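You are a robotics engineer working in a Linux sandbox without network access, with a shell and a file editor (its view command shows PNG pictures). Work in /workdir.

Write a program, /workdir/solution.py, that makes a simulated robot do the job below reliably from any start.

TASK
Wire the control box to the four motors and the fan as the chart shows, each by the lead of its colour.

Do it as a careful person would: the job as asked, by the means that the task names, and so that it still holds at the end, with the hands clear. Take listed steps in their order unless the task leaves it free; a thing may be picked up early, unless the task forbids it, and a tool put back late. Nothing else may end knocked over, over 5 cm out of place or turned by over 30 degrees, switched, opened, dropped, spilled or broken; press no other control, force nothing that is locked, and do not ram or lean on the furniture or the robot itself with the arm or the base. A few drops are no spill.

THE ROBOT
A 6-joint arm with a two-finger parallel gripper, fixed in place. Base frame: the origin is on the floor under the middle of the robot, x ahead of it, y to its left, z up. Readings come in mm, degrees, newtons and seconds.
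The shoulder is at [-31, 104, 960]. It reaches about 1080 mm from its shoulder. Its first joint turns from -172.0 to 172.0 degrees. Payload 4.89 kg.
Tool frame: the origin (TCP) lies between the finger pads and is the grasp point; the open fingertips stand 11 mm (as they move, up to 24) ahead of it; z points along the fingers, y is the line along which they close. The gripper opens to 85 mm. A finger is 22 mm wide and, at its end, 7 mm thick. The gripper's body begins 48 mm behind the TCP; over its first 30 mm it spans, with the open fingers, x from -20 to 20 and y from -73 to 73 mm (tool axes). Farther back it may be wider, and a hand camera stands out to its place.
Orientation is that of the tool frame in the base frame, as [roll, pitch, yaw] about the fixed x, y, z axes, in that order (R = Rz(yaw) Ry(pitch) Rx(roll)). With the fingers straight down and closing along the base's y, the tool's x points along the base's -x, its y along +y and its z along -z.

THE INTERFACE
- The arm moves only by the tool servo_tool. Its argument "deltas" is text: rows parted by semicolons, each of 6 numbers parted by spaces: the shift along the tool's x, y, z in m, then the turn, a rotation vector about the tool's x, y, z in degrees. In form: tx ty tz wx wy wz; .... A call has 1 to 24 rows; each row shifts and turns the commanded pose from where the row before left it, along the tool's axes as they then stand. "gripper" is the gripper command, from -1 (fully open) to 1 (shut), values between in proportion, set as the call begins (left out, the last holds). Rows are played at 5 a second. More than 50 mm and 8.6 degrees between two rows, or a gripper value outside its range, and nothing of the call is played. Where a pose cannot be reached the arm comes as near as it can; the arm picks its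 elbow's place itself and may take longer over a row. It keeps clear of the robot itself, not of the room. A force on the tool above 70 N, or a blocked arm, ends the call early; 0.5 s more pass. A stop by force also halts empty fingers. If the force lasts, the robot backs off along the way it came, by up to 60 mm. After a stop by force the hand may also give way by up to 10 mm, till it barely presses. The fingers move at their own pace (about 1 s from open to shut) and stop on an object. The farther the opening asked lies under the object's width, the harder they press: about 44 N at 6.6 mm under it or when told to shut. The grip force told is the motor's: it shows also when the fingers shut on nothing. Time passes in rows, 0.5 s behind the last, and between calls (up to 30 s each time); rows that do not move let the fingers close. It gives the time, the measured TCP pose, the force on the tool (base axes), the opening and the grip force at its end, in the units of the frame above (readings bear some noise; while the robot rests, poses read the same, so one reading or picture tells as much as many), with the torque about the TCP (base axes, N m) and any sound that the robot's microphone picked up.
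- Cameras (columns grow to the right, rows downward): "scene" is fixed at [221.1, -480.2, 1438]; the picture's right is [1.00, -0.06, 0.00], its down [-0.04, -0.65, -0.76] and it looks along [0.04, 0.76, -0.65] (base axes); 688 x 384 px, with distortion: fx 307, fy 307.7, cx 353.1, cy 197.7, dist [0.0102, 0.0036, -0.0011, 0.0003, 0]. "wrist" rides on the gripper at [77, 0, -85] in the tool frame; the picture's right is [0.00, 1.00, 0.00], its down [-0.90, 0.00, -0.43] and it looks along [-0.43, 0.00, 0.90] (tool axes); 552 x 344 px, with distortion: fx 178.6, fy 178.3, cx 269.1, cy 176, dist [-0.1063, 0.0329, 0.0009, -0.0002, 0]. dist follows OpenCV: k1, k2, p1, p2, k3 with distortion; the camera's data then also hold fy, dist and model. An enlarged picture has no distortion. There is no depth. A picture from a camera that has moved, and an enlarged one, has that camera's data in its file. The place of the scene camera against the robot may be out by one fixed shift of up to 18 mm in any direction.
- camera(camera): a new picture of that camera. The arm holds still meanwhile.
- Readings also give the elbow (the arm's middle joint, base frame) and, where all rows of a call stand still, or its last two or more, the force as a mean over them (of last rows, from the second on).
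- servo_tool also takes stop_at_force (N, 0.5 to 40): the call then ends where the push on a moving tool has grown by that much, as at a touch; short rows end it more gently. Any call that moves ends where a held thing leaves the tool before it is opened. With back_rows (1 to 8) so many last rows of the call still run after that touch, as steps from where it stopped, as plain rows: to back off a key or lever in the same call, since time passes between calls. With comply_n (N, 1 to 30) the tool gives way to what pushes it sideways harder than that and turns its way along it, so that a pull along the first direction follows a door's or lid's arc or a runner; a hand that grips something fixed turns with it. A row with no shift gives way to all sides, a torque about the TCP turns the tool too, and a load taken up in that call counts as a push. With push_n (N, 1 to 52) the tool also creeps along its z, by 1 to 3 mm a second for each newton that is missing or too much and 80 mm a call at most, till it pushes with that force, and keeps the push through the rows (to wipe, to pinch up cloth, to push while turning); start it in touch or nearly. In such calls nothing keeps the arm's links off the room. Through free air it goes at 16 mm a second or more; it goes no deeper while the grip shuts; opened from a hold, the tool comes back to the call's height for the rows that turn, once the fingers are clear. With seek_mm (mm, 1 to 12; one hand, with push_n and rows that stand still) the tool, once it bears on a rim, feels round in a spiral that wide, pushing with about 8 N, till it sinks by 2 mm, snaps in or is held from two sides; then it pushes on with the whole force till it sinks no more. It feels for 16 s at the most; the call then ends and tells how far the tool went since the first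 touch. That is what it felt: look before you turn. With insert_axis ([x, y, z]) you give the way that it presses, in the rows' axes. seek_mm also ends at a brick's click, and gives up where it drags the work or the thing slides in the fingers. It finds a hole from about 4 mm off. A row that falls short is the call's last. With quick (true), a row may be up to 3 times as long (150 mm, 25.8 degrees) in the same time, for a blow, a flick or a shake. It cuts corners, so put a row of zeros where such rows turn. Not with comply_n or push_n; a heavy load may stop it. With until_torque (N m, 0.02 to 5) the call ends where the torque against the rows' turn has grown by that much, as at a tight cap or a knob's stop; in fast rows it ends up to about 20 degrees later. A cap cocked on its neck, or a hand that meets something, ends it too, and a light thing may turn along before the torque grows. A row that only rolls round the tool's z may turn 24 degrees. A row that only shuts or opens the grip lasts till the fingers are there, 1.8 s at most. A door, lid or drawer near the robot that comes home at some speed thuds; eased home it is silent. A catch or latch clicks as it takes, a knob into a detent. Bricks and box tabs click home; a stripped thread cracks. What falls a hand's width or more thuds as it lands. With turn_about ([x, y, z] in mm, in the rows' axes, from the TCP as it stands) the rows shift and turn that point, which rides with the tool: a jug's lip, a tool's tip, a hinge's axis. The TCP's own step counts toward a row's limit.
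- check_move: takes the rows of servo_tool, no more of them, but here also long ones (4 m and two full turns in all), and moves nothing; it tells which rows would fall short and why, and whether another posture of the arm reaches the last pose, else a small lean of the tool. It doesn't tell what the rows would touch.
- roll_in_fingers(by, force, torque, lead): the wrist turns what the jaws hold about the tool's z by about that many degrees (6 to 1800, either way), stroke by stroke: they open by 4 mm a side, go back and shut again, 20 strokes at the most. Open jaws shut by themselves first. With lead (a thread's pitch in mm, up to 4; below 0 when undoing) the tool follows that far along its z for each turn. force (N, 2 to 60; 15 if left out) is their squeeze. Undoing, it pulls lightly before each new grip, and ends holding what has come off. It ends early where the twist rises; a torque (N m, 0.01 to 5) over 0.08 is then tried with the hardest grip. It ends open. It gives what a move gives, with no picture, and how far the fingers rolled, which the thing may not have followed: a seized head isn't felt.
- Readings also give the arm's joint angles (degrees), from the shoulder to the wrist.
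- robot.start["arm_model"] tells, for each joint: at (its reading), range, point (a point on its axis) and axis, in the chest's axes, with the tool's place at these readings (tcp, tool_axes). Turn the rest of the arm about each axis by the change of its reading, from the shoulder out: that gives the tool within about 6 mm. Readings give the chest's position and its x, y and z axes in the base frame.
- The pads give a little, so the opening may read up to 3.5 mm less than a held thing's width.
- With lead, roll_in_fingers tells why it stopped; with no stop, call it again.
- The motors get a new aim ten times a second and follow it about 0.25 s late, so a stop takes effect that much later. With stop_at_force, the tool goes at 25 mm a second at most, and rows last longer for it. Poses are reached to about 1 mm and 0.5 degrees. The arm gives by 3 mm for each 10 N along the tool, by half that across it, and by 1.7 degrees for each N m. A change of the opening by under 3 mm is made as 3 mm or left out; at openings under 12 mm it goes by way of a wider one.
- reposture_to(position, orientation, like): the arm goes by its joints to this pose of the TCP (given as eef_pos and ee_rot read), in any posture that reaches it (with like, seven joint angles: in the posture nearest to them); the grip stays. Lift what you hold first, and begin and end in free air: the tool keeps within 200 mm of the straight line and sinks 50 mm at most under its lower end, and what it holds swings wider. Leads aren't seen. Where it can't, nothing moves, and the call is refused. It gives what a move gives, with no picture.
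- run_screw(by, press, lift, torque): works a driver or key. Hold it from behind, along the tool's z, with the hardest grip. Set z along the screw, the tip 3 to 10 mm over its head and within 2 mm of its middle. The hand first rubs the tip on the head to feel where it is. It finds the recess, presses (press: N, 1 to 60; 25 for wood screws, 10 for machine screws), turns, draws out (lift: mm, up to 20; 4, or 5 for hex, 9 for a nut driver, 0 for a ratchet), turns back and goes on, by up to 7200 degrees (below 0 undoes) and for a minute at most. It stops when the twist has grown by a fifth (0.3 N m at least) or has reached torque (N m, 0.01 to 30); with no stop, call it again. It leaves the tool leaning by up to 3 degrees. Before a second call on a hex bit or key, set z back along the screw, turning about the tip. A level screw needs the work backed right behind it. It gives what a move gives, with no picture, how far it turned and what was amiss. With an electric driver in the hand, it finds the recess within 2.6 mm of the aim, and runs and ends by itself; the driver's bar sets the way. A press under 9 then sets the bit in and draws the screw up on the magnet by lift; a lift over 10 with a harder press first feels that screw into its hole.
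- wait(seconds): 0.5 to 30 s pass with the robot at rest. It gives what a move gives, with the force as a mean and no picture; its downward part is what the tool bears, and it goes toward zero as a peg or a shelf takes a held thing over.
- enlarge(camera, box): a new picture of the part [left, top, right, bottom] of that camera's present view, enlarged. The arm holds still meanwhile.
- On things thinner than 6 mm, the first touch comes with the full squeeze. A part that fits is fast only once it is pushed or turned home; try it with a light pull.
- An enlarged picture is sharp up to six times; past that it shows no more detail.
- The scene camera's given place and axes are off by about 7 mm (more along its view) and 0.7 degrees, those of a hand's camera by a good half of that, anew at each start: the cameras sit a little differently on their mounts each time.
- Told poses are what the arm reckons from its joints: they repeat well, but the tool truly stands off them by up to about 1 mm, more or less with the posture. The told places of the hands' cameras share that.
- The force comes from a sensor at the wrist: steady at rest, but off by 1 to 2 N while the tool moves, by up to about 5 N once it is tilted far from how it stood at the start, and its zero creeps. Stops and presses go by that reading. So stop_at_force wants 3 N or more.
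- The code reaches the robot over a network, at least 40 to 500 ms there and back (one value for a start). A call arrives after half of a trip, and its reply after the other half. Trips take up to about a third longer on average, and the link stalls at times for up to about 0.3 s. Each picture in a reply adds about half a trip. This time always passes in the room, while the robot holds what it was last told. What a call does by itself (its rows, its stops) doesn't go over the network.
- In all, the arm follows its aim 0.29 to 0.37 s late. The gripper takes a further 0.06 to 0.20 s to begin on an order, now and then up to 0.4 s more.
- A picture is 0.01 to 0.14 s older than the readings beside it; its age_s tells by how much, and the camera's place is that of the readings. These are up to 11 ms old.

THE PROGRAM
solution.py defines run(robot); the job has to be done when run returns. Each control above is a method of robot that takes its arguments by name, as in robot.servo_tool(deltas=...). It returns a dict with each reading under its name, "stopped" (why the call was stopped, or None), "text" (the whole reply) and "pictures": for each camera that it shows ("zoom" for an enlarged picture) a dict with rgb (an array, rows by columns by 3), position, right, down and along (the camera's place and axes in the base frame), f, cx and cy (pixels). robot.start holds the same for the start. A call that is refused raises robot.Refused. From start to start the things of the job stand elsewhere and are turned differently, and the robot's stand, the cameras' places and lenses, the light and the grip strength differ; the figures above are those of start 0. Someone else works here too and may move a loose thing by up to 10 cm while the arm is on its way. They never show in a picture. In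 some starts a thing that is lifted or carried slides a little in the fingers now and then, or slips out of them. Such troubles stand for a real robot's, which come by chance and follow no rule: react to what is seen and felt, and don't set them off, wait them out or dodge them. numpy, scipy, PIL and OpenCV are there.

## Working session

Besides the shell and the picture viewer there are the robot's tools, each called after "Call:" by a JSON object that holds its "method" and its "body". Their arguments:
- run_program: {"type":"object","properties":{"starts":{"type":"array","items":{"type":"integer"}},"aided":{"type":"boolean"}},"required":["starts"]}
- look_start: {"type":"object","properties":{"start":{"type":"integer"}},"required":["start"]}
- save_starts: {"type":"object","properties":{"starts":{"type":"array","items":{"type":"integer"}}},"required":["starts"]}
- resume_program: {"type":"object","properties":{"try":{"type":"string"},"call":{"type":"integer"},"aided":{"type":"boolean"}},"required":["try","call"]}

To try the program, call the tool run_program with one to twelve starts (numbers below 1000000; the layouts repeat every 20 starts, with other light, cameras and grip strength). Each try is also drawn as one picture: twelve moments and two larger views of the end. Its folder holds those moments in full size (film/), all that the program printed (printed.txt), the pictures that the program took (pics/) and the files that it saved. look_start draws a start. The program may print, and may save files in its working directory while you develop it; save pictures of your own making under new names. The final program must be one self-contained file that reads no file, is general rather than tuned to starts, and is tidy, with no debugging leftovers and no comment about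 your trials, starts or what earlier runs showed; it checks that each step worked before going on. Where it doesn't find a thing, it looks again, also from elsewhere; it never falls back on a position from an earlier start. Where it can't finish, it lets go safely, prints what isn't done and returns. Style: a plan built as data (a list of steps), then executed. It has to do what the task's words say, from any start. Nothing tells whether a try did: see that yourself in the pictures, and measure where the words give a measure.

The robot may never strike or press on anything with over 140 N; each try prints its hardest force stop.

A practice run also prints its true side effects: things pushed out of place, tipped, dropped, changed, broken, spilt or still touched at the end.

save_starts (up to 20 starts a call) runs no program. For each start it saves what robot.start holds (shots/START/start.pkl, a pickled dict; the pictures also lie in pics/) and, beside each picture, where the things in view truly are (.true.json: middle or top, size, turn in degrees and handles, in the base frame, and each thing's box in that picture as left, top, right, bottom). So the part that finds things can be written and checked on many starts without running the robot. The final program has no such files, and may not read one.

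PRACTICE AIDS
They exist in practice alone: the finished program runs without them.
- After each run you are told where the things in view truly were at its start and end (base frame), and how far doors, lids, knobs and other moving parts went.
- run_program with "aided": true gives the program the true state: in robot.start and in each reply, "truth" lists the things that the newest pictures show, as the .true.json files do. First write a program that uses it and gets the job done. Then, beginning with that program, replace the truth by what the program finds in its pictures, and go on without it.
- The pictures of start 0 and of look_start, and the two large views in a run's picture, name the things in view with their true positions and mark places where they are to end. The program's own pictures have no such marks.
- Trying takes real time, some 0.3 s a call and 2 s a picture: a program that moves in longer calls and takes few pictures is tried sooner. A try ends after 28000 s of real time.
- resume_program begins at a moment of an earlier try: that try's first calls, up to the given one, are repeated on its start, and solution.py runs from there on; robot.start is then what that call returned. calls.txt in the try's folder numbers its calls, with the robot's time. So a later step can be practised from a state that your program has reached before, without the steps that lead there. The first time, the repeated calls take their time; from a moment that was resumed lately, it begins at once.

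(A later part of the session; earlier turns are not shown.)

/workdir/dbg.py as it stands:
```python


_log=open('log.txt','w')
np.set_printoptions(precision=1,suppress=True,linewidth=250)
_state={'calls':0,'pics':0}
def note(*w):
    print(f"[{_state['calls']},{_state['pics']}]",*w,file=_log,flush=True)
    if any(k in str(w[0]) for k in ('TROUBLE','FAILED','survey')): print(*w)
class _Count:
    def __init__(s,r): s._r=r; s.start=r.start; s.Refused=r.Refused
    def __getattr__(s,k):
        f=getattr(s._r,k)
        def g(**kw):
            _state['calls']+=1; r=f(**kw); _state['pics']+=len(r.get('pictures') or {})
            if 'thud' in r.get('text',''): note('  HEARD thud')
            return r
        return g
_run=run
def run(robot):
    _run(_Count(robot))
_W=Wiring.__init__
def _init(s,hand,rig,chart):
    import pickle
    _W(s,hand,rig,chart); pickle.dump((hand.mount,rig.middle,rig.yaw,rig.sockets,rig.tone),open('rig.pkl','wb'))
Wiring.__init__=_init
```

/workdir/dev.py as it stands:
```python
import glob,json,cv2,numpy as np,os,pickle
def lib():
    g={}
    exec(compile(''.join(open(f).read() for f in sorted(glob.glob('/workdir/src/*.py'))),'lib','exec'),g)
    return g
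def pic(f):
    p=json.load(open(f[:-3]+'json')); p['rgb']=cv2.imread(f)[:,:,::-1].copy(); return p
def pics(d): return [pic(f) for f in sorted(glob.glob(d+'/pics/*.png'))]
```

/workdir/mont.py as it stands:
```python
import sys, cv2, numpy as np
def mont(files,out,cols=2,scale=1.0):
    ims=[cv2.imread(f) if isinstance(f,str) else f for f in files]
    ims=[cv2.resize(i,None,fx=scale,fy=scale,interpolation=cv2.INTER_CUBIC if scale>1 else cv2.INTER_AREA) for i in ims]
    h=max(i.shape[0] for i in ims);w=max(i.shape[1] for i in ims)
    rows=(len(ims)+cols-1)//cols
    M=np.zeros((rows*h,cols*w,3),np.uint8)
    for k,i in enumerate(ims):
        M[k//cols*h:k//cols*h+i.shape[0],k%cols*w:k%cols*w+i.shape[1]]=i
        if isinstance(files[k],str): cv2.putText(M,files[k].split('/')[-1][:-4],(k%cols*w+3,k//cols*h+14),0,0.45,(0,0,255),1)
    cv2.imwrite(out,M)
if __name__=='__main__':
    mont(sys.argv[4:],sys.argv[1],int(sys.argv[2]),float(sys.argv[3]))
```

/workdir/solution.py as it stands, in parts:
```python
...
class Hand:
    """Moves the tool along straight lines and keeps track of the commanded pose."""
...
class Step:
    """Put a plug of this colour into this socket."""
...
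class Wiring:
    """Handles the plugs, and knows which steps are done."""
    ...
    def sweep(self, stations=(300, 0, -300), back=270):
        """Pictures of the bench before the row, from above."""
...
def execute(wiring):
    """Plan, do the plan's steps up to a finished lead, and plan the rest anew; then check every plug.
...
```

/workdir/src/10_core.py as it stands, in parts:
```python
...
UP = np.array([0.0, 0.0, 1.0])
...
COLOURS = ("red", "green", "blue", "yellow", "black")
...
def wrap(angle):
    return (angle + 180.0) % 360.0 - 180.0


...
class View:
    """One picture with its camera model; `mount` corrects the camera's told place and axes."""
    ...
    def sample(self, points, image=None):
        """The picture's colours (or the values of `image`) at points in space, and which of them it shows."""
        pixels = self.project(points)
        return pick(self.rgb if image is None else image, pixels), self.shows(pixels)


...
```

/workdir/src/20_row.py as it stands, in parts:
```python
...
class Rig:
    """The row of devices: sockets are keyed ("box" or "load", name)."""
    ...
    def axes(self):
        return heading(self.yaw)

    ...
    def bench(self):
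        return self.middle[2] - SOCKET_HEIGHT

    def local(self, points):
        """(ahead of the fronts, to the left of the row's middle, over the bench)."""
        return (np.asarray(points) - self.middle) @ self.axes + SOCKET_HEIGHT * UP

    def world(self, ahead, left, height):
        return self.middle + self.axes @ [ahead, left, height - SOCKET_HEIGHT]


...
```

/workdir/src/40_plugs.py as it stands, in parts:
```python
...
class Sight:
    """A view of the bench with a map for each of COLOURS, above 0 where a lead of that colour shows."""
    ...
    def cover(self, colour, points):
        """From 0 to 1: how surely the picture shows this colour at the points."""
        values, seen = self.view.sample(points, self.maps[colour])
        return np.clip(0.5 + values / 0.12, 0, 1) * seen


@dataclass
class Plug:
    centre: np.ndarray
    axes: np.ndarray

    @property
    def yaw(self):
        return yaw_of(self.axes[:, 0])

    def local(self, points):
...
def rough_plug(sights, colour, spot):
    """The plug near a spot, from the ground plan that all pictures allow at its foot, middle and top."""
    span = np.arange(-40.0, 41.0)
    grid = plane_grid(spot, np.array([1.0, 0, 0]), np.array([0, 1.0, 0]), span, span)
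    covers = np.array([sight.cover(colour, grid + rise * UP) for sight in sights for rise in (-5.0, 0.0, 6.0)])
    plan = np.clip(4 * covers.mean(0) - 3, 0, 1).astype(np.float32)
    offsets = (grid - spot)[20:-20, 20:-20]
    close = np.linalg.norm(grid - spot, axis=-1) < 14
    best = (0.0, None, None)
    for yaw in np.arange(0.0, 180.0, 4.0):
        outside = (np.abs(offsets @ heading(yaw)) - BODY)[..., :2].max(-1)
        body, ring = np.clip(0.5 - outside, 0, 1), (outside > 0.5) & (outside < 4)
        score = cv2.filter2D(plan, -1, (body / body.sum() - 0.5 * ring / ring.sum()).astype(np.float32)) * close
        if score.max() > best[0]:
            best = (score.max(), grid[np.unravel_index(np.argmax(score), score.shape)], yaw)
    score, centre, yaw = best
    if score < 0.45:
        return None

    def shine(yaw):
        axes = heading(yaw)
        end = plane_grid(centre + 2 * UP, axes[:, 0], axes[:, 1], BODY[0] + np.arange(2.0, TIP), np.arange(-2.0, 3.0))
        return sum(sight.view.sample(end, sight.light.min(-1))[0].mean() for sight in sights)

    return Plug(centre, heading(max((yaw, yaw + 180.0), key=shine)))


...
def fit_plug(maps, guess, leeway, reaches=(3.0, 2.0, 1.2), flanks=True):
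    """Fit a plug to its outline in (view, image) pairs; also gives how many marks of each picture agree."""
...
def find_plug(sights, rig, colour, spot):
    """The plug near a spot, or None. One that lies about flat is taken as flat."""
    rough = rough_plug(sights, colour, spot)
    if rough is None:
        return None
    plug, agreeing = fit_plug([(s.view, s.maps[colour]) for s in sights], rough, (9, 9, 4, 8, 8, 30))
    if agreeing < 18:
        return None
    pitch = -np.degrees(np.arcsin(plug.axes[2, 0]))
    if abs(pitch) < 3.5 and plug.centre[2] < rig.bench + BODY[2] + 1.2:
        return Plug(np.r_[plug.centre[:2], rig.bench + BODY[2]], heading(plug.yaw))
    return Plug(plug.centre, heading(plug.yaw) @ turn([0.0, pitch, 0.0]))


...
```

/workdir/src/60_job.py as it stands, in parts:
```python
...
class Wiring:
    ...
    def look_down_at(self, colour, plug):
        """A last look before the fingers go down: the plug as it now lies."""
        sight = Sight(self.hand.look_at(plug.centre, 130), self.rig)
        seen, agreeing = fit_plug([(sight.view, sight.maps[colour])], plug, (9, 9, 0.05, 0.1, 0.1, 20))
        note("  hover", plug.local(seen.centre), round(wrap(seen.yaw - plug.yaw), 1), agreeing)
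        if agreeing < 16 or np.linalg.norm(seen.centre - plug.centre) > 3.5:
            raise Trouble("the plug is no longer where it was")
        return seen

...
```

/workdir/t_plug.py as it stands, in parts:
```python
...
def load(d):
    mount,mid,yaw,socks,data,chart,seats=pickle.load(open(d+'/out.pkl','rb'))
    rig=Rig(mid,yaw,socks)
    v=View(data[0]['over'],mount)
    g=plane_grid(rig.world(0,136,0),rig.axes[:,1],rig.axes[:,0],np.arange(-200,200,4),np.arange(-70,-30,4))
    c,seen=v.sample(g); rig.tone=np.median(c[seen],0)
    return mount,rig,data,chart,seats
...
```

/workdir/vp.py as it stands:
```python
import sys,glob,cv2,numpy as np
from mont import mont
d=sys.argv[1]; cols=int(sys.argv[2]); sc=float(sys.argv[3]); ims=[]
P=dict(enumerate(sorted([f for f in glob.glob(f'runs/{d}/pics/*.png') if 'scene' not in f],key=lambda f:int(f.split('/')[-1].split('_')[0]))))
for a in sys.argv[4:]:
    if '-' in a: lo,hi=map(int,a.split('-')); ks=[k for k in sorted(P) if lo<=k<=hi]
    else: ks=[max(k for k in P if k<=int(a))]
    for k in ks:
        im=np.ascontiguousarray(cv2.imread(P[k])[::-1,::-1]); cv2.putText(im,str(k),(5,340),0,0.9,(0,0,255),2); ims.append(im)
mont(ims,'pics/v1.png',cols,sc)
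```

```bash
cd /workdir; cut -c1-230 runs/016_start26/log.txt | head -150
```

```text
[4,2] leads 0.7252066115702479
[4,2] row score 0.57893306
[32,17] [759.4  94.8 776.8] 0.005508202661350199 [-5.3 -4.7 -4.6 -0.1 -0.3 -0.1] {'red': [('box', 'X'), ('load', 'X')], 'green': [('box', 'Y'), ('load', 'Y')], 'blue': [('box', 'Z'), ('load', 'Z')], 'yellow': [('box', 'FEED'), ('l
[38,20] lying {'redb': array([-92., 340.]), 'redl': array([-54., 406.]), 'greb': array([-144.,   26.]), 'grel': array([-142.,  102.]), 'blul': array([-90., -18.]), 'blub': array([-64.,  52.]), 'yell': array([ -94., -236.]), 'yelb'
[38,20] plan 2.75 ['grel', 'greb', 'yell', 'yelb', 'blul', 'blub', 'redb', 'redl', 'blab', 'blal']
[38,20] green lead into the Y socket of the load
[50,26]   spot [-142.  102.    8.] (array([-143.4,  104.2,    8. ]), -1, 0)
[50,26]   clutter 0 True
[53,27]   hover [ 0.1  0.1 -0. ] -0.6 45.0
[55,27]   width 18.0
[56,28]   in fingers [ 1.9 -0.5 -1.1] 0.0 18.0
[58,28]   carried None [ 0.1  0.2 -0.1] 18.0
[59,29]   in fingers [ 1.3 -0.4 -0.8] 0.0 18.0
[60,29]   aim [-0.  0.  0.] 0.6 [ 0.1 -0.6  0.2]
[64,29]   push -7.4/9 -4.5/15 -1.0/16* 0.2/16 [0.2 0.4 0.2]
[68,29] green lead into the Y socket of the box
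[80,35]   spot [-142.   24.    8.] (array([-142.6,   24.7,    8. ]), -44, 0)
[80,35]   clutter 7 True
[80,35]   tow [0. 0. 0.] 0 25.0 0 0 by [-20.  -0.   0.] 0
[84,35]   tow width 18.0
[85,35]   towed None [ 0.5  0.2 -0.2]
[100,41]   spot [-160.   24.    8.] (array([-161.3,   24.7,    8. ]), -56, 0)
[100,41]   clutter 0 True
[104,42]   hover [-0.1 -0.1 -0. ] 1.8 45.0
[106,42]   width 18.0
[107,43]   in fingers [ 1.1 -0.1 -0.9] 0.0 18.0
[109,43]   carried None [ 0.1 -0.   0. ] 18.0
[110,44]   in fingers [ 0.4 -0.4 -0.7] 0.0 18.0
[112,44]   aim [-0. -0.  0.] 0.6 [-0.   0.5  0.3]
[116,44]   push -5.5/6 -3.9/11 0.6/10* 0.9/16 [0.9 0.3 0.2]
[126,47] lying {'redb': array([-92., 338.]), 'redl': array([-54., 406.]), 'blul': array([-92., -18.]), 'blub': array([-60.,  54.]), 'yell': array([ -96., -236.]), 'yelb': array([ -70., -162.]), 'blal': array([-172., -358.]), 'blab
[126,47] plan 2.3 ['yell', 'yelb', 'blul', 'blub', 'redb', 'redl', 'blab', 'blal']
[126,47] yellow lead into the FEED socket of the load
[138,53]   spot [ -96. -236.    8.] (array([ -96.7, -233.9,    8. ]), -18, 0)
[138,53]   clutter 0 True
[141,54]   hover [ 0.2 -0.  -0. ] -0.4 45.0
[143,54]   width 18.0
[144,55]   in fingers [ 0.6 -0.2 -1.2] 0.0 18.0
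[146,55]   carried None [-0.   0.1  0.2] 18.0
[147,56]   in fingers [-0.2 -0.4 -1.3] 0.0 18.0
[148,56]   aim [-0. -0. -0.] 0.4 [ 0.3 -0.5  0.4]
[152,56]   push -5.9/7 -4.1/13 0.4/13* 0.9/17 [ 0.9 -0.1  0.5]
[156,56] yellow lead into the FEED socket of the box
[168,62]   spot [ -70. -162.    8.] (array([ -71., -162.,    8.]), -10, 0)
[168,62]   clutter 0 True
[171,63]   hover [ 0.2  0.1 -0. ] -0.1 46.0
[173,63]   width 18.0
[174,64]   in fingers [ 1.  -0.7 -1.5] 0.0 18.0
[176,64]   carried None [-0.3 -0.   0. ] 18.0
[177,65]   in fingers [ 0.3 -0.5 -1.2] 0.0 18.0
[178,65]   aim [-0.  0.  0.] 0.5 [ 0.  -0.6  0.3]
[183,65]   push -6.1/6 -4.0/14 -0.9/16 1.1/14* 1.1/23 [ 1.1  0.6 -0. ]
[193,68] lying {'redb': array([-92., 338.]), 'redl': array([-54., 406.]), 'blul': array([-92., -18.]), 'blub': array([-60.,  54.]), 'blal': array([-172., -358.]), 'blab': array([-142., -288.])}
[193,68] plan 2.03 ['blul', 'blub', 'redb', 'redl', 'blab', 'blal']
[193,68] blue lead into the Z socket of the load
[205,74]   spot [-92. -18.   8.] (array([-91.4, -18.7,   8. ]), -34, 0)
[205,74]   clutter 0 True
[209,75]   hover [-0.5 -0.1  0. ] 0.4 45.0
[211,75]   width 18.0
[212,76]   in fingers [ 0.6 -0.2 -0.2] 0.0 18.0
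[214,76]   carried None [-0.2  0.3  0.2] 18.0
[215,77]   in fingers [-0.2 -0.5  0. ] 0.0 18.0
[216,77]   aim [-0. -0.  0.] 0.2 [0.2 0.  0.1]
[221,77]   push -6.2/6 -3.9/14 -0.9/17 1.2/13* 1.3/24 [1.3 0.2 0.2]
[225,77] blue lead into the Z socket of the box
[237,83]   spot [-50. 126.   8.] None
[251,90]   spot [-52. 124.   8.] None
[257,93]   spot [ -30. -116.    8.] None
[271,100]   spot [-132.  -90.    8.] None
[277,103]   spot [ -64. -118.    8.] None
[277,103]   FAILED no loose plug of that colour in sight
[283,106] lying {'redb': array([-92., 338.]), 'redl': array([-54., 406.]), 'blub': array([-52., 126.]), 'blal': array([-174., -358.]), 'blab': array([-140., -288.])}
[283,106] plan 2.24 ['redb', 'redl', 'blab', 'blal']
[283,106] red lead into the X socket of the box
[295,112]   spot [-92. 338.   8.] (array([-91.8, 339.5,   8. ]), -29, 0)
[295,112]   clutter 0 True
[298,113]   hover [-0.   0.3 -0. ] 0.2 45.0
[300,113]   width 18.0
[301,114]   in fingers [ 1.5 -0.3 -1. ] 0.0 18.0
[303,114]   carried None [-0.1 -0.   0.5] 18.0
[304,115]   in fingers [ 0.9 -0.7 -0.8] 0.0 18.0
[305,115]   aim [-0. -0.  0.] 1.0 [ 0.6 -0.   0.4]
[310,115]   push -6.1/7 -4.5/14 -2.4/18 0.9/15* 1.0/21 [1.  0.1 0.3]
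[314,115] red lead into the X socket of the load
[326,121]   spot [-64. 352.   8.] (array([-66.1, 351.9,   8. ]), 63, 0)
[326,121]   clutter 0 True
[329,122]   hover [ 0.7  0.1 -0. ] -0.0 45.0
[331,122]   width 18.0
[332,123]   in fingers [ 0.7 -0.6 -1.9] 0.0 18.0
[334,123]   carried None [-0.1 -0.1  0.2] 18.0
[335,124]   in fingers [ 0.7 -0.7 -1.3] 0.0 18.0
[337,124]   aim [ 0. -0.  0.] 0.7 [-0.2 -0.2  0.1]
[341,124]   push -7.0/9 -4.9/15 -1.4/18* -0.1/19 [-0.1  0.2  0.4]
[351,127] lying {'blub': array([-50., 126.]), 'blal': array([-174., -358.]), 'blab': array([-140., -290.])}
[351,127] plan 1.17 ['blab', 'blal']
[351,127] black lead into the FAN socket of the box
[363,133]   spot [-142. -288.    8.] (array([-141.1, -288.9,    8. ]), -25, 0)
[363,133]   clutter 0 True
[366,134]   hover [-0.1  0.2 -0. ] -0.0 46.0
[368,134]   width 18.0
[369,135]   in fingers [ 1.6 -0.2 -1.8] 0.0 18.0
[371,135]   carried None [-0.1 -0.1  0.1] 18.0
[372,136]   in fingers [-0.9 -0.3 -0.1] 0.0 18.0
[373,136]   aim [-2.5 -0.   1.7] 0.5 [-0.4 -0.2  0.5]
[377,136]   push -6.9/9 -5.4/16 -2.0/18* -1.7/23 [-1.7  0.5  1.3]
[381,136] black lead into the FAN socket of the load
[393,142]   spot [-160. -286.    8.] (array([-161.1, -286.4,    8. ]), -86, 0)
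[393,142]   clutter 0 True
[396,143]   hover [-0.2 -0.1 -0. ] -0.4 46.0
[398,143]   width 18.0
[399,144]   in fingers [ 1.6  0.4 -1.9] 0.0 18.0
[401,144]   carried None [-0.2 -0.1  0.4] 18.0
[402,145]   in fingers [ 0.9 -0.2 -1.1] 0.0 18.0
[406,145]   aim [-0. -0.  0.] 0.7 [-0.1  0.7  0.2]
[410,145]   push -6.2/7 -4.3/13 0.3/14* 1.1/16 [ 1.1 -0.1  0.2]
[416,146]   seat red lead into the X socket of the box [0.5 0.6 0. ] 52.0
[418,147]   seat red lead into the X socket of the load [0.3 0.1 0. ] 52.0
[420,148]   seat green lead into the Y socket of the box [0.5 0.1 0. ] 52.0
[422,149]   seat green lead into the Y socket of the load [0.3 0.4 0. ] 52.0
[424,150]   seat blue lead into the Z socket of the load [ 0.7 -0.   0. ] 45.0
[426,151]   seat yellow lead into the FEED socket of the box [0.9 0.3 0. ] 52.0
[428,152]   seat yellow lead into the FEED socket of the load [ 0.7 -0.2  0. ] 52.0
[430,153]   seat black lead into the FAN socket of the box [ 0.2 -0.3  0. ] 44.0
[432,154]   seat black lead into the FAN socket of the load [0.5 0.1 0. ] 47.0
[438,157] lying {'blub': array([-52., 126.])}
[438,157] plan 2.6 ['blub']
[438,157] blue lead into the Z socket of the box
[450,163]   spot [-50. 126.   8.] None
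[456,166]   spot [-130.  -96.    8.] None
[470,173]   spot [-52. 124.   8.] None
[476,176]   spot [ -52. -118.    8.] None
[490,183]   spot [-130.  -94.    8.] None
[496,186]   spot [-154.  -76.    8.] None
[496,186]   FAILED no loose plug of that colour in sight
[498,187]   seat red lead into the X socket of the box [0.7 0.5 0. ] 52.0
[500,188]   seat red lead into the X socket of the load [0.2 0.2 0. ] 52.0
[502,189]   seat green lead into the Y socket of the box [0.5 0.1 0. ] 52.0
[504,190]   seat green lead into the Y socket of the load [0.3 0.2 0. ] 52.0
[506,191]   seat blue lead into the Z socket of the load [ 0.7 -0.1  0. ] 46.0
[508,192]   seat yellow lead into the FEED socket of the box [0.7 0.1 0. ] 52.0
[510,193]   seat yellow lead into the FEED socket of the load [ 0.6 -0.1  0. ] 50.0
[512,194]   seat black lead into the FAN socket of the box [ 0.  -0.3  0. ] 44.0
[514,195]   seat black lead into the FAN socket of the load [0.4 0.1 0. ] 49.0
[520,198] lying {'blub': array([-52., 126.])}
[520,198] plan 2.6 ['blub']
[520,198] blue lead into the Z socket of the box
[532,204]   spot [-50. 126.   8.] None
[546,211]   spot [-52. 124.   8.] None
[552,214]   spot [ -32. -116.    8.] None
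[566,221]   spot [-132.  -92.    8.] None
```

```bash
cd /workdir && for s in 21 22 23 24 25; do echo == $s; grep -E "plan|tow|TROUBLE|FAILED|stopped|caught|thud|clutter [1-9]" runs/016_start$s/log.txt | cut -c1-200; done
```

```text
== 21
[38,20] plan 3.6 ['grel', 'greb', 'redb', 'redl', 'yell', 'yelb', 'blub', 'blul', 'blab', 'blal']
[105,41] plan 3.22 ['redb', 'redl', 'yell', 'yelb', 'blub', 'blul', 'blab', 'blal']
[171,62] plan 2.64 ['yell', 'yelb', 'blub', 'blul', 'blab', 'blal']
[237,83] plan 2.47 ['blub', 'blul', 'blab', 'blal']
[279,98]   clutter 74 True
[279,98]   tow [-16.   0.   0.] 0 25.0 16 0 by [ 0. 20.  0.] 0
[283,98]   tow width 18.1
[284,98]   towed None [-0.4  0.5 -0.8]
[323,110] plan 0.7 ['blab', 'blal']
[335,116]   clutter 1 True
== 22
[38,20] plan 3.82 ['grel', 'greb', 'redb', 'redl', 'blub', 'blul', 'yell', 'yelb', 'blab', 'blal']
[107,41] plan 3.61 ['redb', 'redl', 'blub', 'blul', 'yell', 'yelb', 'blab', 'blal']
[173,62] plan 3.01 ['blub', 'blul', 'yell', 'yelb', 'blab', 'blal']
[240,83] plan 2.92 ['yell', 'yelb', 'blab', 'blal']
[282,98]   clutter 113 True
[282,98]   tow [-16.   0.   0.] 0 25.0 0 0 by [-10. -20.   0.] 0
[286,98]   tow width 18.0
[287,98]   towed None [ 0.1  0.6 -0.5]
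[302,104]   clutter 40 True
[302,104]   tow [-8.  0.  0.] 0 25.0 0 0 by [ -0. -20.   0.] 0
[307,104]   tow width 18.0
[308,104]   towed None [ 0.4  0.9 -0.4]
[348,116] plan 0.96 ['blab', 'blal']
[360,122]   clutter 2 True
== 23
[38,20] plan 3.27 ['yell', 'yelb', 'blul', 'blub', 'redl', 'redb', 'grel', 'greb', 'blal', 'blab']
[105,41] plan 3.05 ['blul', 'blub', 'redl', 'redb', 'grel', 'greb', 'blal', 'blab']
[173,62] plan 2.24 ['blal', 'blab', 'redl', 'redb', 'grel', 'greb']
[239,83] plan 1.03 ['redl', 'redb', 'grel', 'greb']
[306,104] plan 0.68 ['grel', 'greb']
== 24
[38,20] plan 2.62 ['yell', 'yelb', 'blul', 'blub', 'grel', 'greb', 'blab', 'blal', 'redl', 'redb']
[105,41] plan 2.38 ['blul', 'blub', 'grel', 'greb', 'blab', 'blal', 'redl', 'redb']
[172,62] plan 3.71 ['grel', 'greb', 'blab', 'blal', 'redl', 'redb']
[214,77]   clutter 6 True
[238,83] plan 1.57 ['blab', 'blal', 'redl', 'redb']
[307,104] plan 0.78 ['redl', 'redb']
== 25
[38,20] plan 5.08 ['greb', 'redb', 'grel', 'redl', 'yell', 'blul', 'yelb', 'blub', 'blab', 'blal']
[135,50] plan 2.15 ['redl', 'yell', 'blul', 'yelb', 'blub', 'blab', 'blal']
[172,62] plan 2.15 ['yell', 'blul', 'yelb', 'blub', 'blab', 'blal']
[269,92] plan 0.77 ['blub', 'blab', 'blal']
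[305,104] plan 0.77 ['blab', 'blal']
[347,119]   clutter 2 True
```

```bash
cd /workdir && python vp.py 016_start26 3 0.9 66 71-73 78-82
```

```text
(no output)
```

View /workdir/pics/v1.png

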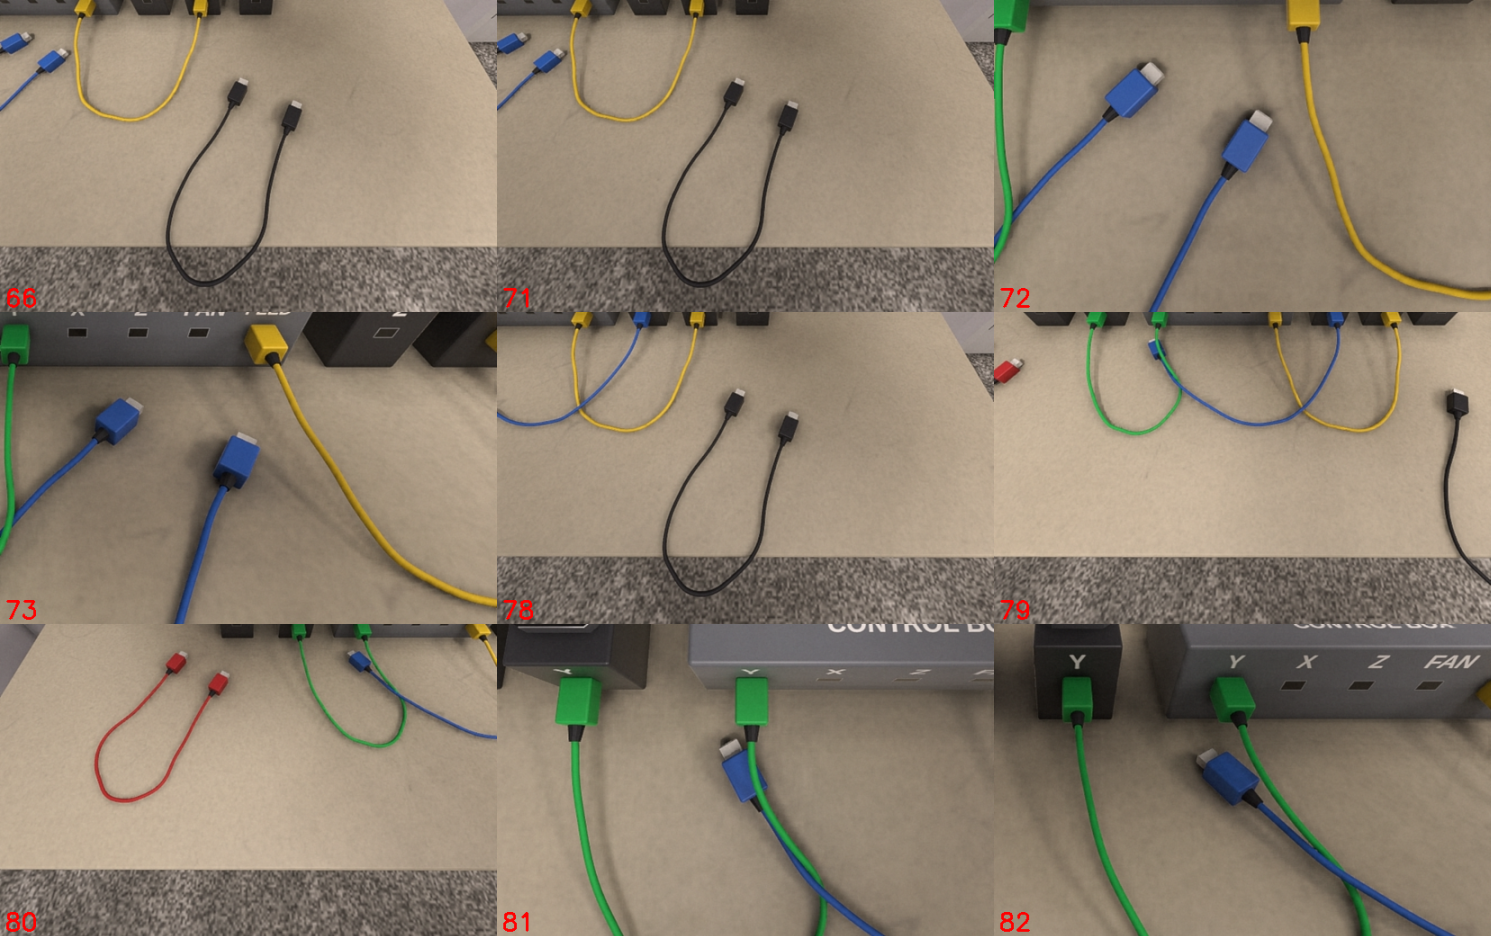

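```bash
cd /workdir && cat t_plug.py; cat t_clut.py
```

```text
from dev import *
import time
from mont import mont
globals().update(lib())
np.set_printoptions(precision=1,suppress=True,linewidth=200)
def load(d):
    mount,mid,yaw,socks,data,chart,seats=pickle.load(open(d+'/out.pkl','rb'))
    rig=Rig(mid,yaw,socks)
    v=View(data[0]['over'],mount)
    g=plane_grid(rig.world(0,136,0),rig.axes[:,1],rig.axes[:,0],np.arange(-200,200,4),np.arange(-70,-30,4))
    c,seen=v.sample(g); rig.tone=np.median(c[seen],0)
    return mount,rig,data,chart,seats
if __name__=='__main__':
  for d in sorted(glob.glob('runs/01[12]_start*')):
    mount,rig,data,chart,seats=load(d); print(d)
    for r in data:
        t=r['truth']; c=np.array(t['centre']); t0=time.time()
        sp=spot_plugs([Sight(View(r['over'],mount),rig)],rig,r['col'])
        ds=[np.linalg.norm((p-c)[:2]) for p in sp]
        spot=sp[int(np.argmin(ds))] if sp and min(ds)<20 else np.r_[c[:2],rig.bench+8]
        S=[Sight(View(p,mount),rig) for p in r['views']]
        ro=rough_plug(S,r['col'],spot)
        if ro is None: print('  ',r['col'],np.round(ds),'NO ROUGH'); continue
        p,ag=fit_plug([(s.view,s.maps[r['col']]) for s in S],ro,np.array([9,9,4,8,8,30.]))
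        print('  ',r['col'][:3],np.round(ds),'rough',(ro.centre-c)[:2],round(wrap(ro.yaw-t['yaw']-90)),'fit',p.centre-c,round(wrap(p.yaw-t['yaw']-90),1),np.degrees(p.axes[2,:2]),t['tilt'],round(ag),round(time.time()-t0,1))
from t_plug import *
for d in sorted(glob.glob('runs/01[12]_start*')):
    mount,rig,data,chart,seats=load(d); out=[]
    for k,r in enumerate(data):
        c=np.array(r['truth']['centre']); S=[Sight(View(p,mount),rig) for p in r['views']]
        p=find_plug(S,rig,r['col'],np.r_[c[:2],rig.bench+8])
        if p is None: continue
        t0=time.time(); cl=clutter_round(S,rig,r['col'],p,[]); n=cl.at_plug(p); t1=time.time()-t0
        s=f"{k}{r['col'][:3]} {n}{'' if Grasp(p).possible(rig) else 'X'}"
        if n>6 or not Grasp(p).possible(rig):
            g=towing_grasp(rig,p,cl,[]); go=towing_goal(rig,p,g,cl); s+=f" (g{p.local(g.frame.centre)[0]:.0f},{wrap(g.frame.yaw-p.yaw):.0f},{cl.at_fingers(g)} ->{go.frame.centre-g.frame.centre} t{t1:.1f} {time.time()-t0:.1f})"
        out.append(s)
    print(d,' | '.join(out))
```

```bash
cd /workdir && cat > rl.py <<'E'
from dev import *
from mont import mont
import time,sys,re
G=lib(); globals().update(G)
np.set_printoptions(precision=1,suppress=True,linewidth=200)
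class Run:
    def __init__(s,d):
        s.d='runs/'+d
        s.P=sorted([f for f in glob.glob(s.d+'/pics/*.png') if 'scene' not in f],key=lambda f:int(f.split('/')[-1].split('_')[0]))
        s.mount,mid,yaw,socks,tone=pickle.load(open(s.d+'/rig.pkl','rb'))
        s.rig=Rig(mid,yaw,socks,tone)
        s.log=open(s.d+'/log.txt').read().splitlines()
    def view(s,k): return View(pic(s.P[k]),s.mount)
    def sight(s,k): return Sight(s.view(k),s.rig)
    def spots(s):
        col=None
        for l in s.log:
            m=re.match(r'\[\d+,\d+\] (\w+) lead into',l)
            if m: col=m.group(1)
            m=re.match(r'\[\d+,(\d+)\]   spot \[([^\]]*)\] (.*)',l)
            if m: yield int(m.group(1)),col,s.rig.world(*map(float,m.group(2).split())),m.group(3)
E
cat > t_occ.py <<'E'
from rl import *
r=Run('016_start26')
for k,col,spot,res in r.spots():
    if res!='None': continue
    S=[r.sight(j) for j in (k-2,k-1,k)]
    ro=rough_plug(S,col,spot)
    f=ro and fit_plug([(s.view, s.maps[col]) for s in S], ro, (9, 9, 4, 8, 8, 30))
    print(k,col,r.rig.local(spot),ro and (ro.centre,ro.yaw),f and (f[0].centre,f[0].yaw,f[1]))
E
python t_occ.py; python vp.py 016_start26 3 0.9 81-83 91-93 
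```

```text
83 blue [-50. 126.   8.] None None
90 blue [-52. 124.   8.] None None
93 blue [ -30. -116.    8.] None None
100 blue [-132.  -90.    8.] None None
103 blue [ -64. -118.    8.] None None
163 blue [-50. 126.   8.] None None
166 blue [-130.  -96.    8.] None None
173 blue [-52. 124.   8.] None None
176 blue [ -52. -118.    8.] None None
183 blue [-130.  -94.    8.] None None
186 blue [-154.  -76.    8.] None None
204 blue [-50. 126.   8.] None None
211 blue [-52. 124.   8.] None None
214 blue [ -32. -116.    8.] None None
221 blue [-132.  -92.    8.] None None
224 blue [-78. 108.   8.] None None
```

View /workdir/pics/v1.png

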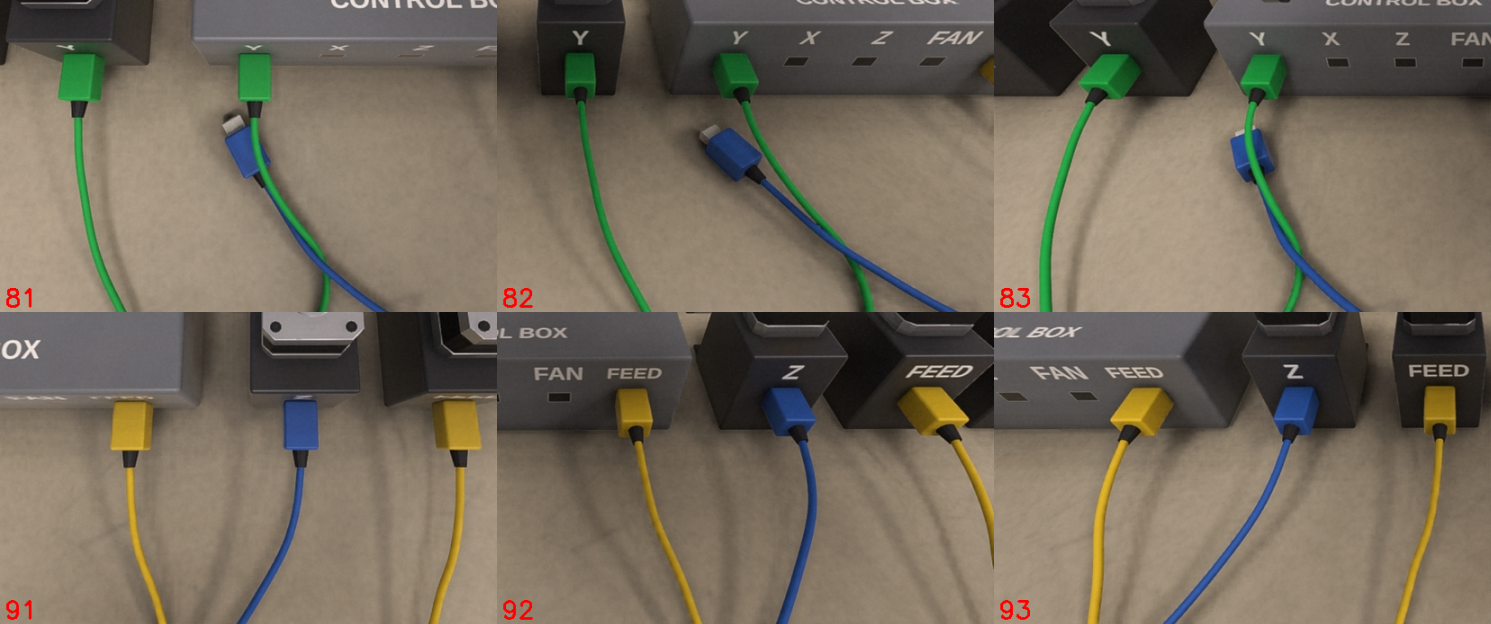

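```bash
cd /workdir && python - <<'E'
s=open('src/40_plugs.py').read()
s=s.replace('''        return np.clip(0.5 + values / 0.12, 0, 1) * seen

''','''        return np.clip(0.5 + values / 0.12, 0, 1) * seen

    def others(self, colour, among=COLOURS):
        """The pixels in which other leads may hide one of this colour."""
        shown = np.max([self.maps[other] for other in among if other != colour], axis=0) > 0
        return ndimage.binary_dilation(shown, iterations=2)

    def unhidden(self, colour):
        """The view and its map of a colour, with gaps where a brightly coloured lead hides the bench."""
        return self.view, np.where(self.others(colour, COLOURS[:-1]), np.nan, self.maps[colour])

''',1)
s=s.replace('''    covers = np.array([sight.cover(colour, grid + rise * UP) for sight in sights for rise in (-5.0, 0.0, 6.0)])
    plan = np.clip(4 * covers.mean(0) - 3, 0, 1).astype(np.float32)
''','''    levels = grid + np.array([-5.0, 0.0, 6.0])[:, None, None, None] * UP
    covers = np.vstack([sight.cover(colour, levels) for sight in sights])
    hidden = np.vstack([sight.view.sample(levels, sight.others(colour))[0] for sight in sights])
    telling = np.maximum(covers, 1 - hidden).sum(0)
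    plan = np.clip(4 * covers.sum(0) / np.maximum(telling, 3.0) - 3, 0, 1).astype(np.float32)
''',1)
s=s.replace("fit_plug([(s.view, s.maps[colour]) for s in sights], rough,","fit_plug([sight.unhidden(colour) for sight in sights], rough,")
open('src/40_plugs.py','w').write(s)
s=open('src/60_job.py').read()
s=s.replace("fit_plug([(sight.view, sight.maps[colour])], plug,","fit_plug([sight.unhidden(colour)], plug,")
open('src/60_job.py','w').write(s)
E
cat > t_occ.py <<'E'
from rl import *
for d in sys.argv[1:]:
  r=Run(d); print(d)
  for k,col,spot,res in r.spots():
    S=[r.sight(j) for j in (k-2,k-1,k)]
    ro=rough_plug(S,col,spot)
    f=ro and fit_plug([s.unhidden(col) for s in S], ro, (9, 9, 4, 8, 8, 30))
    if res!='None' and f:
        v=[float(x) for x in re.findall(r'-?\d+\.?\d*',res)]
        if np.abs(r.rig.local(f[0].centre)[:2]-v[:2]).max()<0.5 and abs(wrap(f[0].yaw-v[3]))<2 and f[1]>30: continue
    if res=='None' and not f: continue
    print(k,col,r.rig.local(spot),f and (r.rig.local(f[0].centre),round(f[0].yaw),round(np.degrees(f[0].axes[2,0])),round(f[1])),'was',res)
E
python t_occ.py 016_start2{1,2,3,4,5,6} 014_start20
```

```text
016_start21
016_start22
98 yellow [-130. -130.    8.] (array([-130.1, -131.3,    8.4]), 23, 1, 29) was (array([-130. , -131.3,    8. ]), 23, 0)
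016_start23
016_start24
016_start25
016_start26
83 blue [-50. 126.   8.] (array([-52.7, 127. ,   8.9]), 29, -5, 44) was None
90 blue [-52. 124.   8.] (array([-52.9, 127. ,   9.4]), 29, -6, 43) was None
163 blue [-50. 126.   8.] (array([-52.8, 127. ,   8.9]), 29, -6, 42) was None
173 blue [-52. 124.   8.] (array([-52.9, 126.9,   8.9]), 29, -6, 41) was None
204 blue [-50. 126.   8.] (array([-53. , 126.8,   8.9]), 29, -6, 42) was None
211 blue [-52. 124.   8.] (array([-53. , 127.1,   9.2]), 29, -6, 40) was None
014_start20
```

```bash
cd /workdir && cat > mkres.py <<'E'
# usage: mkres.py RUN done-list(e.g. grel greb) ; builds solution.py that goes on from a resumed state
import sys,pickle,glob,numpy as np
d=sys.argv[1]; done=sys.argv[2:]
mount,mid,yaw,socks,tone=pickle.load(open(f'runs/{d}/rig.pkl','rb'))
src=''.join(open(f).read() for f in sorted(glob.glob('src/*.py')))+open('dbg.py').read()
src+=f'''
def run(robot):
    robot=_Count(robot); A=np.array
    robot.start={{**robot.start,'pictures':robot.camera(camera='wrist')['pictures']}}
    hand=Hand(robot); hand.mount=A({mount.tolist()})
    rig=Rig(A({mid.tolist()}),{yaw},{{k:A(v) for k,v in { {k:v.tolist() for k,v in socks.items()} }.items()}},A({tone.tolist()}))
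    chart={{c:[('box',n),('load',n)] for c,n in zip(COLOURS,('X','Y','Z','FEED','FAN'))}}
    w=Wiring(hand,rig,chart)
    w.done={{Step(c,k) for c in chart for k in chart[c] if c[:3]+k[0][0] in {done}}}
    print(execute(w)); w.sweep()
'''
open('solution.py','w').write(src)
E
python mkres.py 016_start26 grel greb yell yelb blul; sed -n 220,228p runs/016_start26/calls.txt | cut -c1-150
```

```text
220 340.2 s servo_tool
221 341.5 s servo_tool
222 343.1 s servo_tool
223 344.4 s servo_tool
224 347.7 s servo_tool
225 348.8 s servo_tool
226 351.0 s servo_tool
227 351.1 s enlarge
228 353.5 s servo_tool
```

Call:
{"method": "resume_program", "body": {"try": "016_start26", "call": 225}}

```text
start 26: the program ran to its end; ended at 772 s after 249 calls; force stops 0; side effects: none; picture: runs/017_start26/film.png
truly, at the start (base frame, mm): red lead middle [590.0, 521.0, 743.0]; red plug middle [704.0, 502.0, 748.0], turned -119.0 degrees; red plug middle [668.0, 435.0, 748.0], turned -119.0 degrees; green lead middle [506.0, 165.0, 743.0]; green plug middle [616.0, 200.0, 748.0], turned -92.0 degrees; green plug middle [614.0, 124.0, 748.0], turned -92.0 degrees; blue lead middle [577.0, 145.0, 744.0]; blue plug middle [695.0, 148.0, 748.0], turned -111.0 degrees; blue plug middle [668.0, 77.0, 748.0], turned -111.0 degrees; yellow lead middle [571.0, -68.0, 743.0]; yellow plug middle [687.0, -67.0, 748.0], turned -109.0 degrees; yellow plug middle [663.0, -139.0, 748.0], turned -109.0 degrees; black lead middle [503.0, -181.0, 743.0]; black plug middle [618.0, -193.0, 748.0], turned -115.0 degrees; black plug middle [586.0, -262.0, 748.0], turned -115.0 degrees
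truly, at the end (base frame, mm): red lead middle [651.0, 292.0, 761.0]; red plug middle [747.0, 410.0, 776.0], turned -90.0 degrees; red plug middle [747.0, 175.0, 776.0], turned -90.0 degrees; green lead middle [648.0, 272.0, 761.0]; green plug middle [747.0, 315.0, 776.0], turned -90.0 degrees; green plug middle [746.0, 219.0, 777.0], turned -94.0 degrees; blue lead middle [644.0, 37.0, 756.0]; blue plug middle [746.0, 130.0, 775.0], turned -89.0 degrees; blue plug middle [747.0, -50.0, 776.0], turned -90.0 degrees; yellow lead middle [644.0, -47.0, 756.0]; yellow plug middle [747.0, 42.0, 776.0], turned -90.0 degrees; yellow plug middle [747.0, -135.0, 776.0], turned -90.0 degrees; black lead middle [672.0, -66.0, 766.0]; black plug middle [747.0, 86.0, 776.0], turned -90.0 degrees; black plug middle [747.0, -220.0, 776.0], turned -90.0 degrees
  TROUBLE the plug has slid in the fingers
{}
```

```bash
cd /workdir && cut -c1-200 runs/017_start26/log.txt | grep -v lying | head -90
```

```text
[7,4] plan 3.75 ['blub', 'redb', 'redl', 'blab', 'blal']
[7,4] blue lead into the Z socket of the box
[19,10]   spot [-50. 126.   8.] (array([-52.8, 127. ,   8.8]), 29, -4)
[19,10]   clutter 139 True
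[19,10]   tow [-8. -0.  0.] 0 25.0 64 64 by [-20.  50.   0.] 0
[23,10]   tow width 18.0
[24,10]   towed None [ 1.4 -3.5 -0.1]
[39,16]   spot [-150.  144.    8.] (array([-150.6,  146.9,    8. ]), 81, 0)
[39,16]   clutter 0 True
[44,17]   hover [ 0.8  0.  -0. ] 1.0 45.0
[46,17]   width 18.0
[47,18]   in fingers [-13.1   0.2   9.2] 0.0 18.0
[49,18]   carried None [-0.1 -0.1  0.1] 18.0
[50,19]   in fingers [ 1.3 -0.5 -0.8] 0.0 18.0
[50,19]   TROUBLE the plug has slid in the fingers
[67,25]   spot [-144.  142.    8.] (array([-147.6,  146. ,   13.1]), 81, -4)
[67,25]   clutter 2 True
[70,26]   hover [ 0.1 -0.1  0. ] 4.7 27.0
[72,26]   width 18.5
[73,27]   in fingers [ 0.4 -0.2 -1.5] 0.0 18.5
[75,27]   carried None [-0.1 -0.1  0.5] 18.0
[76,28]   in fingers [ 0.5 -0.6 -1.4] 0.0 18.0
[80,28]   aim [ 0. -0.  0.] 0.6 [ 0.7  0.3 -0.4]
[85,28]   push -6.8/10 -4.6/18 -2.2/19 -0.4/20* -0.1/27 [-0.1  0.4  1.4]
[95,31] plan 1.45 ['redb', 'redl', 'blab', 'blal']
[95,31] red lead into the X socket of the box
[107,37]   spot [-92. 338.   8.] (array([-91.8, 339.4,   8. ]), -29, 0)
[107,37]   clutter 0 True
[110,38]   hover [-0.1  0.2 -0. ] 0.3 45.0
[112,38]   width 18.0
[113,39]   in fingers [ 0.5 -0.4 -1.2] 0.0 18.0
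[115,39]   carried None [-0.2 -0.1  0.1] 18.0
[116,40]   in fingers [-0.4 -0.9 -1.1] 0.0 18.0
[117,40]   aim [-0. -0.  0.] 0.9 [-0.3  0.1  0.3]
[122,40]   push -6.6/8 -4.5/14 -3.1/18 0.8/16* 0.8/24 [0.8 0.4 0.4]
[126,40] red lead into the X socket of the load
[138,46]   spot [-66. 350.   8.] (array([-66.7, 351.2,   8. ]), 62, 0)
[138,46]   clutter 0 True
[141,47]   hover [ 0.2  0.2 -0. ] -0.5 46.0
[143,47]   width 18.0
[144,48]   in fingers [ 1.5 -0.  -1.3] 0.0 18.0
[146,48]   carried None [-0.1  0.   0.5] 18.0
[147,49]   in fingers [ 2.1 -0.2 -1.1] 0.0 18.0
[148,49]   aim [ 0. -0.  0.] 0.5 [ 0.2 -0.2  0. ]
[152,49]   push -7.9/12 -5.0/16 -1.0/18* -0.6/19 [-0.6  0.4  0.3]
[162,52] plan 0.77 ['blab', 'blal']
[162,52] black lead into the FAN socket of the box
[174,58]   spot [-142. -288.    8.] (array([-141. , -288.8,    8. ]), -25, 0)
[174,58]   clutter 0 True
[177,59]   hover [-0.2  0.1 -0. ] 0.0 46.0
[179,59]   width 18.0
[180,60]   in fingers [ 1.6 -0.5 -1.1] 0.0 18.0
[182,60]   carried None [-0.  -0.2  0.2] 18.0
[183,61]   in fingers [ 1.1 -0.4 -0.5] 0.0 18.0
[184,61]   aim [-0.  0.  0.] 0.6 [ 0.2  0.2 -0. ]
[188,61]   push -6.4/8 -3.9/12 0.2/10* 0.9/16 [ 0.9 -0.  -0.1]
[192,61] black lead into the FAN socket of the load
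[204,67]   spot [-160. -284.    8.] (array([-159.7, -285.5,    8. ]), -86, 0)
[204,67]   clutter 0 True
[207,68]   hover [-0.3 -0.3 -0. ] -0.2 48.0
[209,68]   width 18.0
[210,69]   in fingers [ 1.6  0.1 -0.8] 0.0 18.0
[212,69]   carried None [ 0.2 -0.   0.3] 18.0
[213,70]   in fingers [ 0.8 -0.6 -0.9] 0.0 18.0
[215,70]   aim [-0. -0. -0.] 0.6 [ 0.5  0.3 -0.2]
[219,70]   push -6.4/8 -3.8/14 0.6/13* 1.1/17 [ 1.1 -0.  -0.1]
[225,71]   seat red lead into the X socket of the box [0.7 0.5 0. ] 52.0
[227,72]   seat red lead into the X socket of the load [0.1 0.2 0. ] 52.0
[229,73]   seat green lead into the Y socket of the box [0.1 1.4 0. ] 48.0
[231,74]   seat green lead into the Y socket of the load [0.5 0.3 0. ] 52.0
[233,75]   seat blue lead into the Z socket of the box [-0.2 -0.1  0. ] 52.0
[235,76]   seat blue lead into the Z socket of the load [ 0.6 -0.1  0. ] 46.0
[237,77]   seat yellow lead into the FEED socket of the box [0.9 0.  0. ] 52.0
[239,78]   seat yellow lead into the FEED socket of the load [ 0.5 -0.   0. ] 52.0
[241,79]   seat black lead into the FAN socket of the box [ 0.6 -0.1  0. ] 49.0
[243,80]   seat black lead into the FAN socket of the load [ 0.5 -0.1  0. ] 50.0
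```

```bash
cd /workdir && ls runs/017_start26/pics | head -5; python vp.py 017_start26 4 0.7 9 11-12 14-19 23-28 73
```

```text
264_wrist.json
264_wrist.png
266_zoom.json
266_zoom.png
268_zoom.json
```

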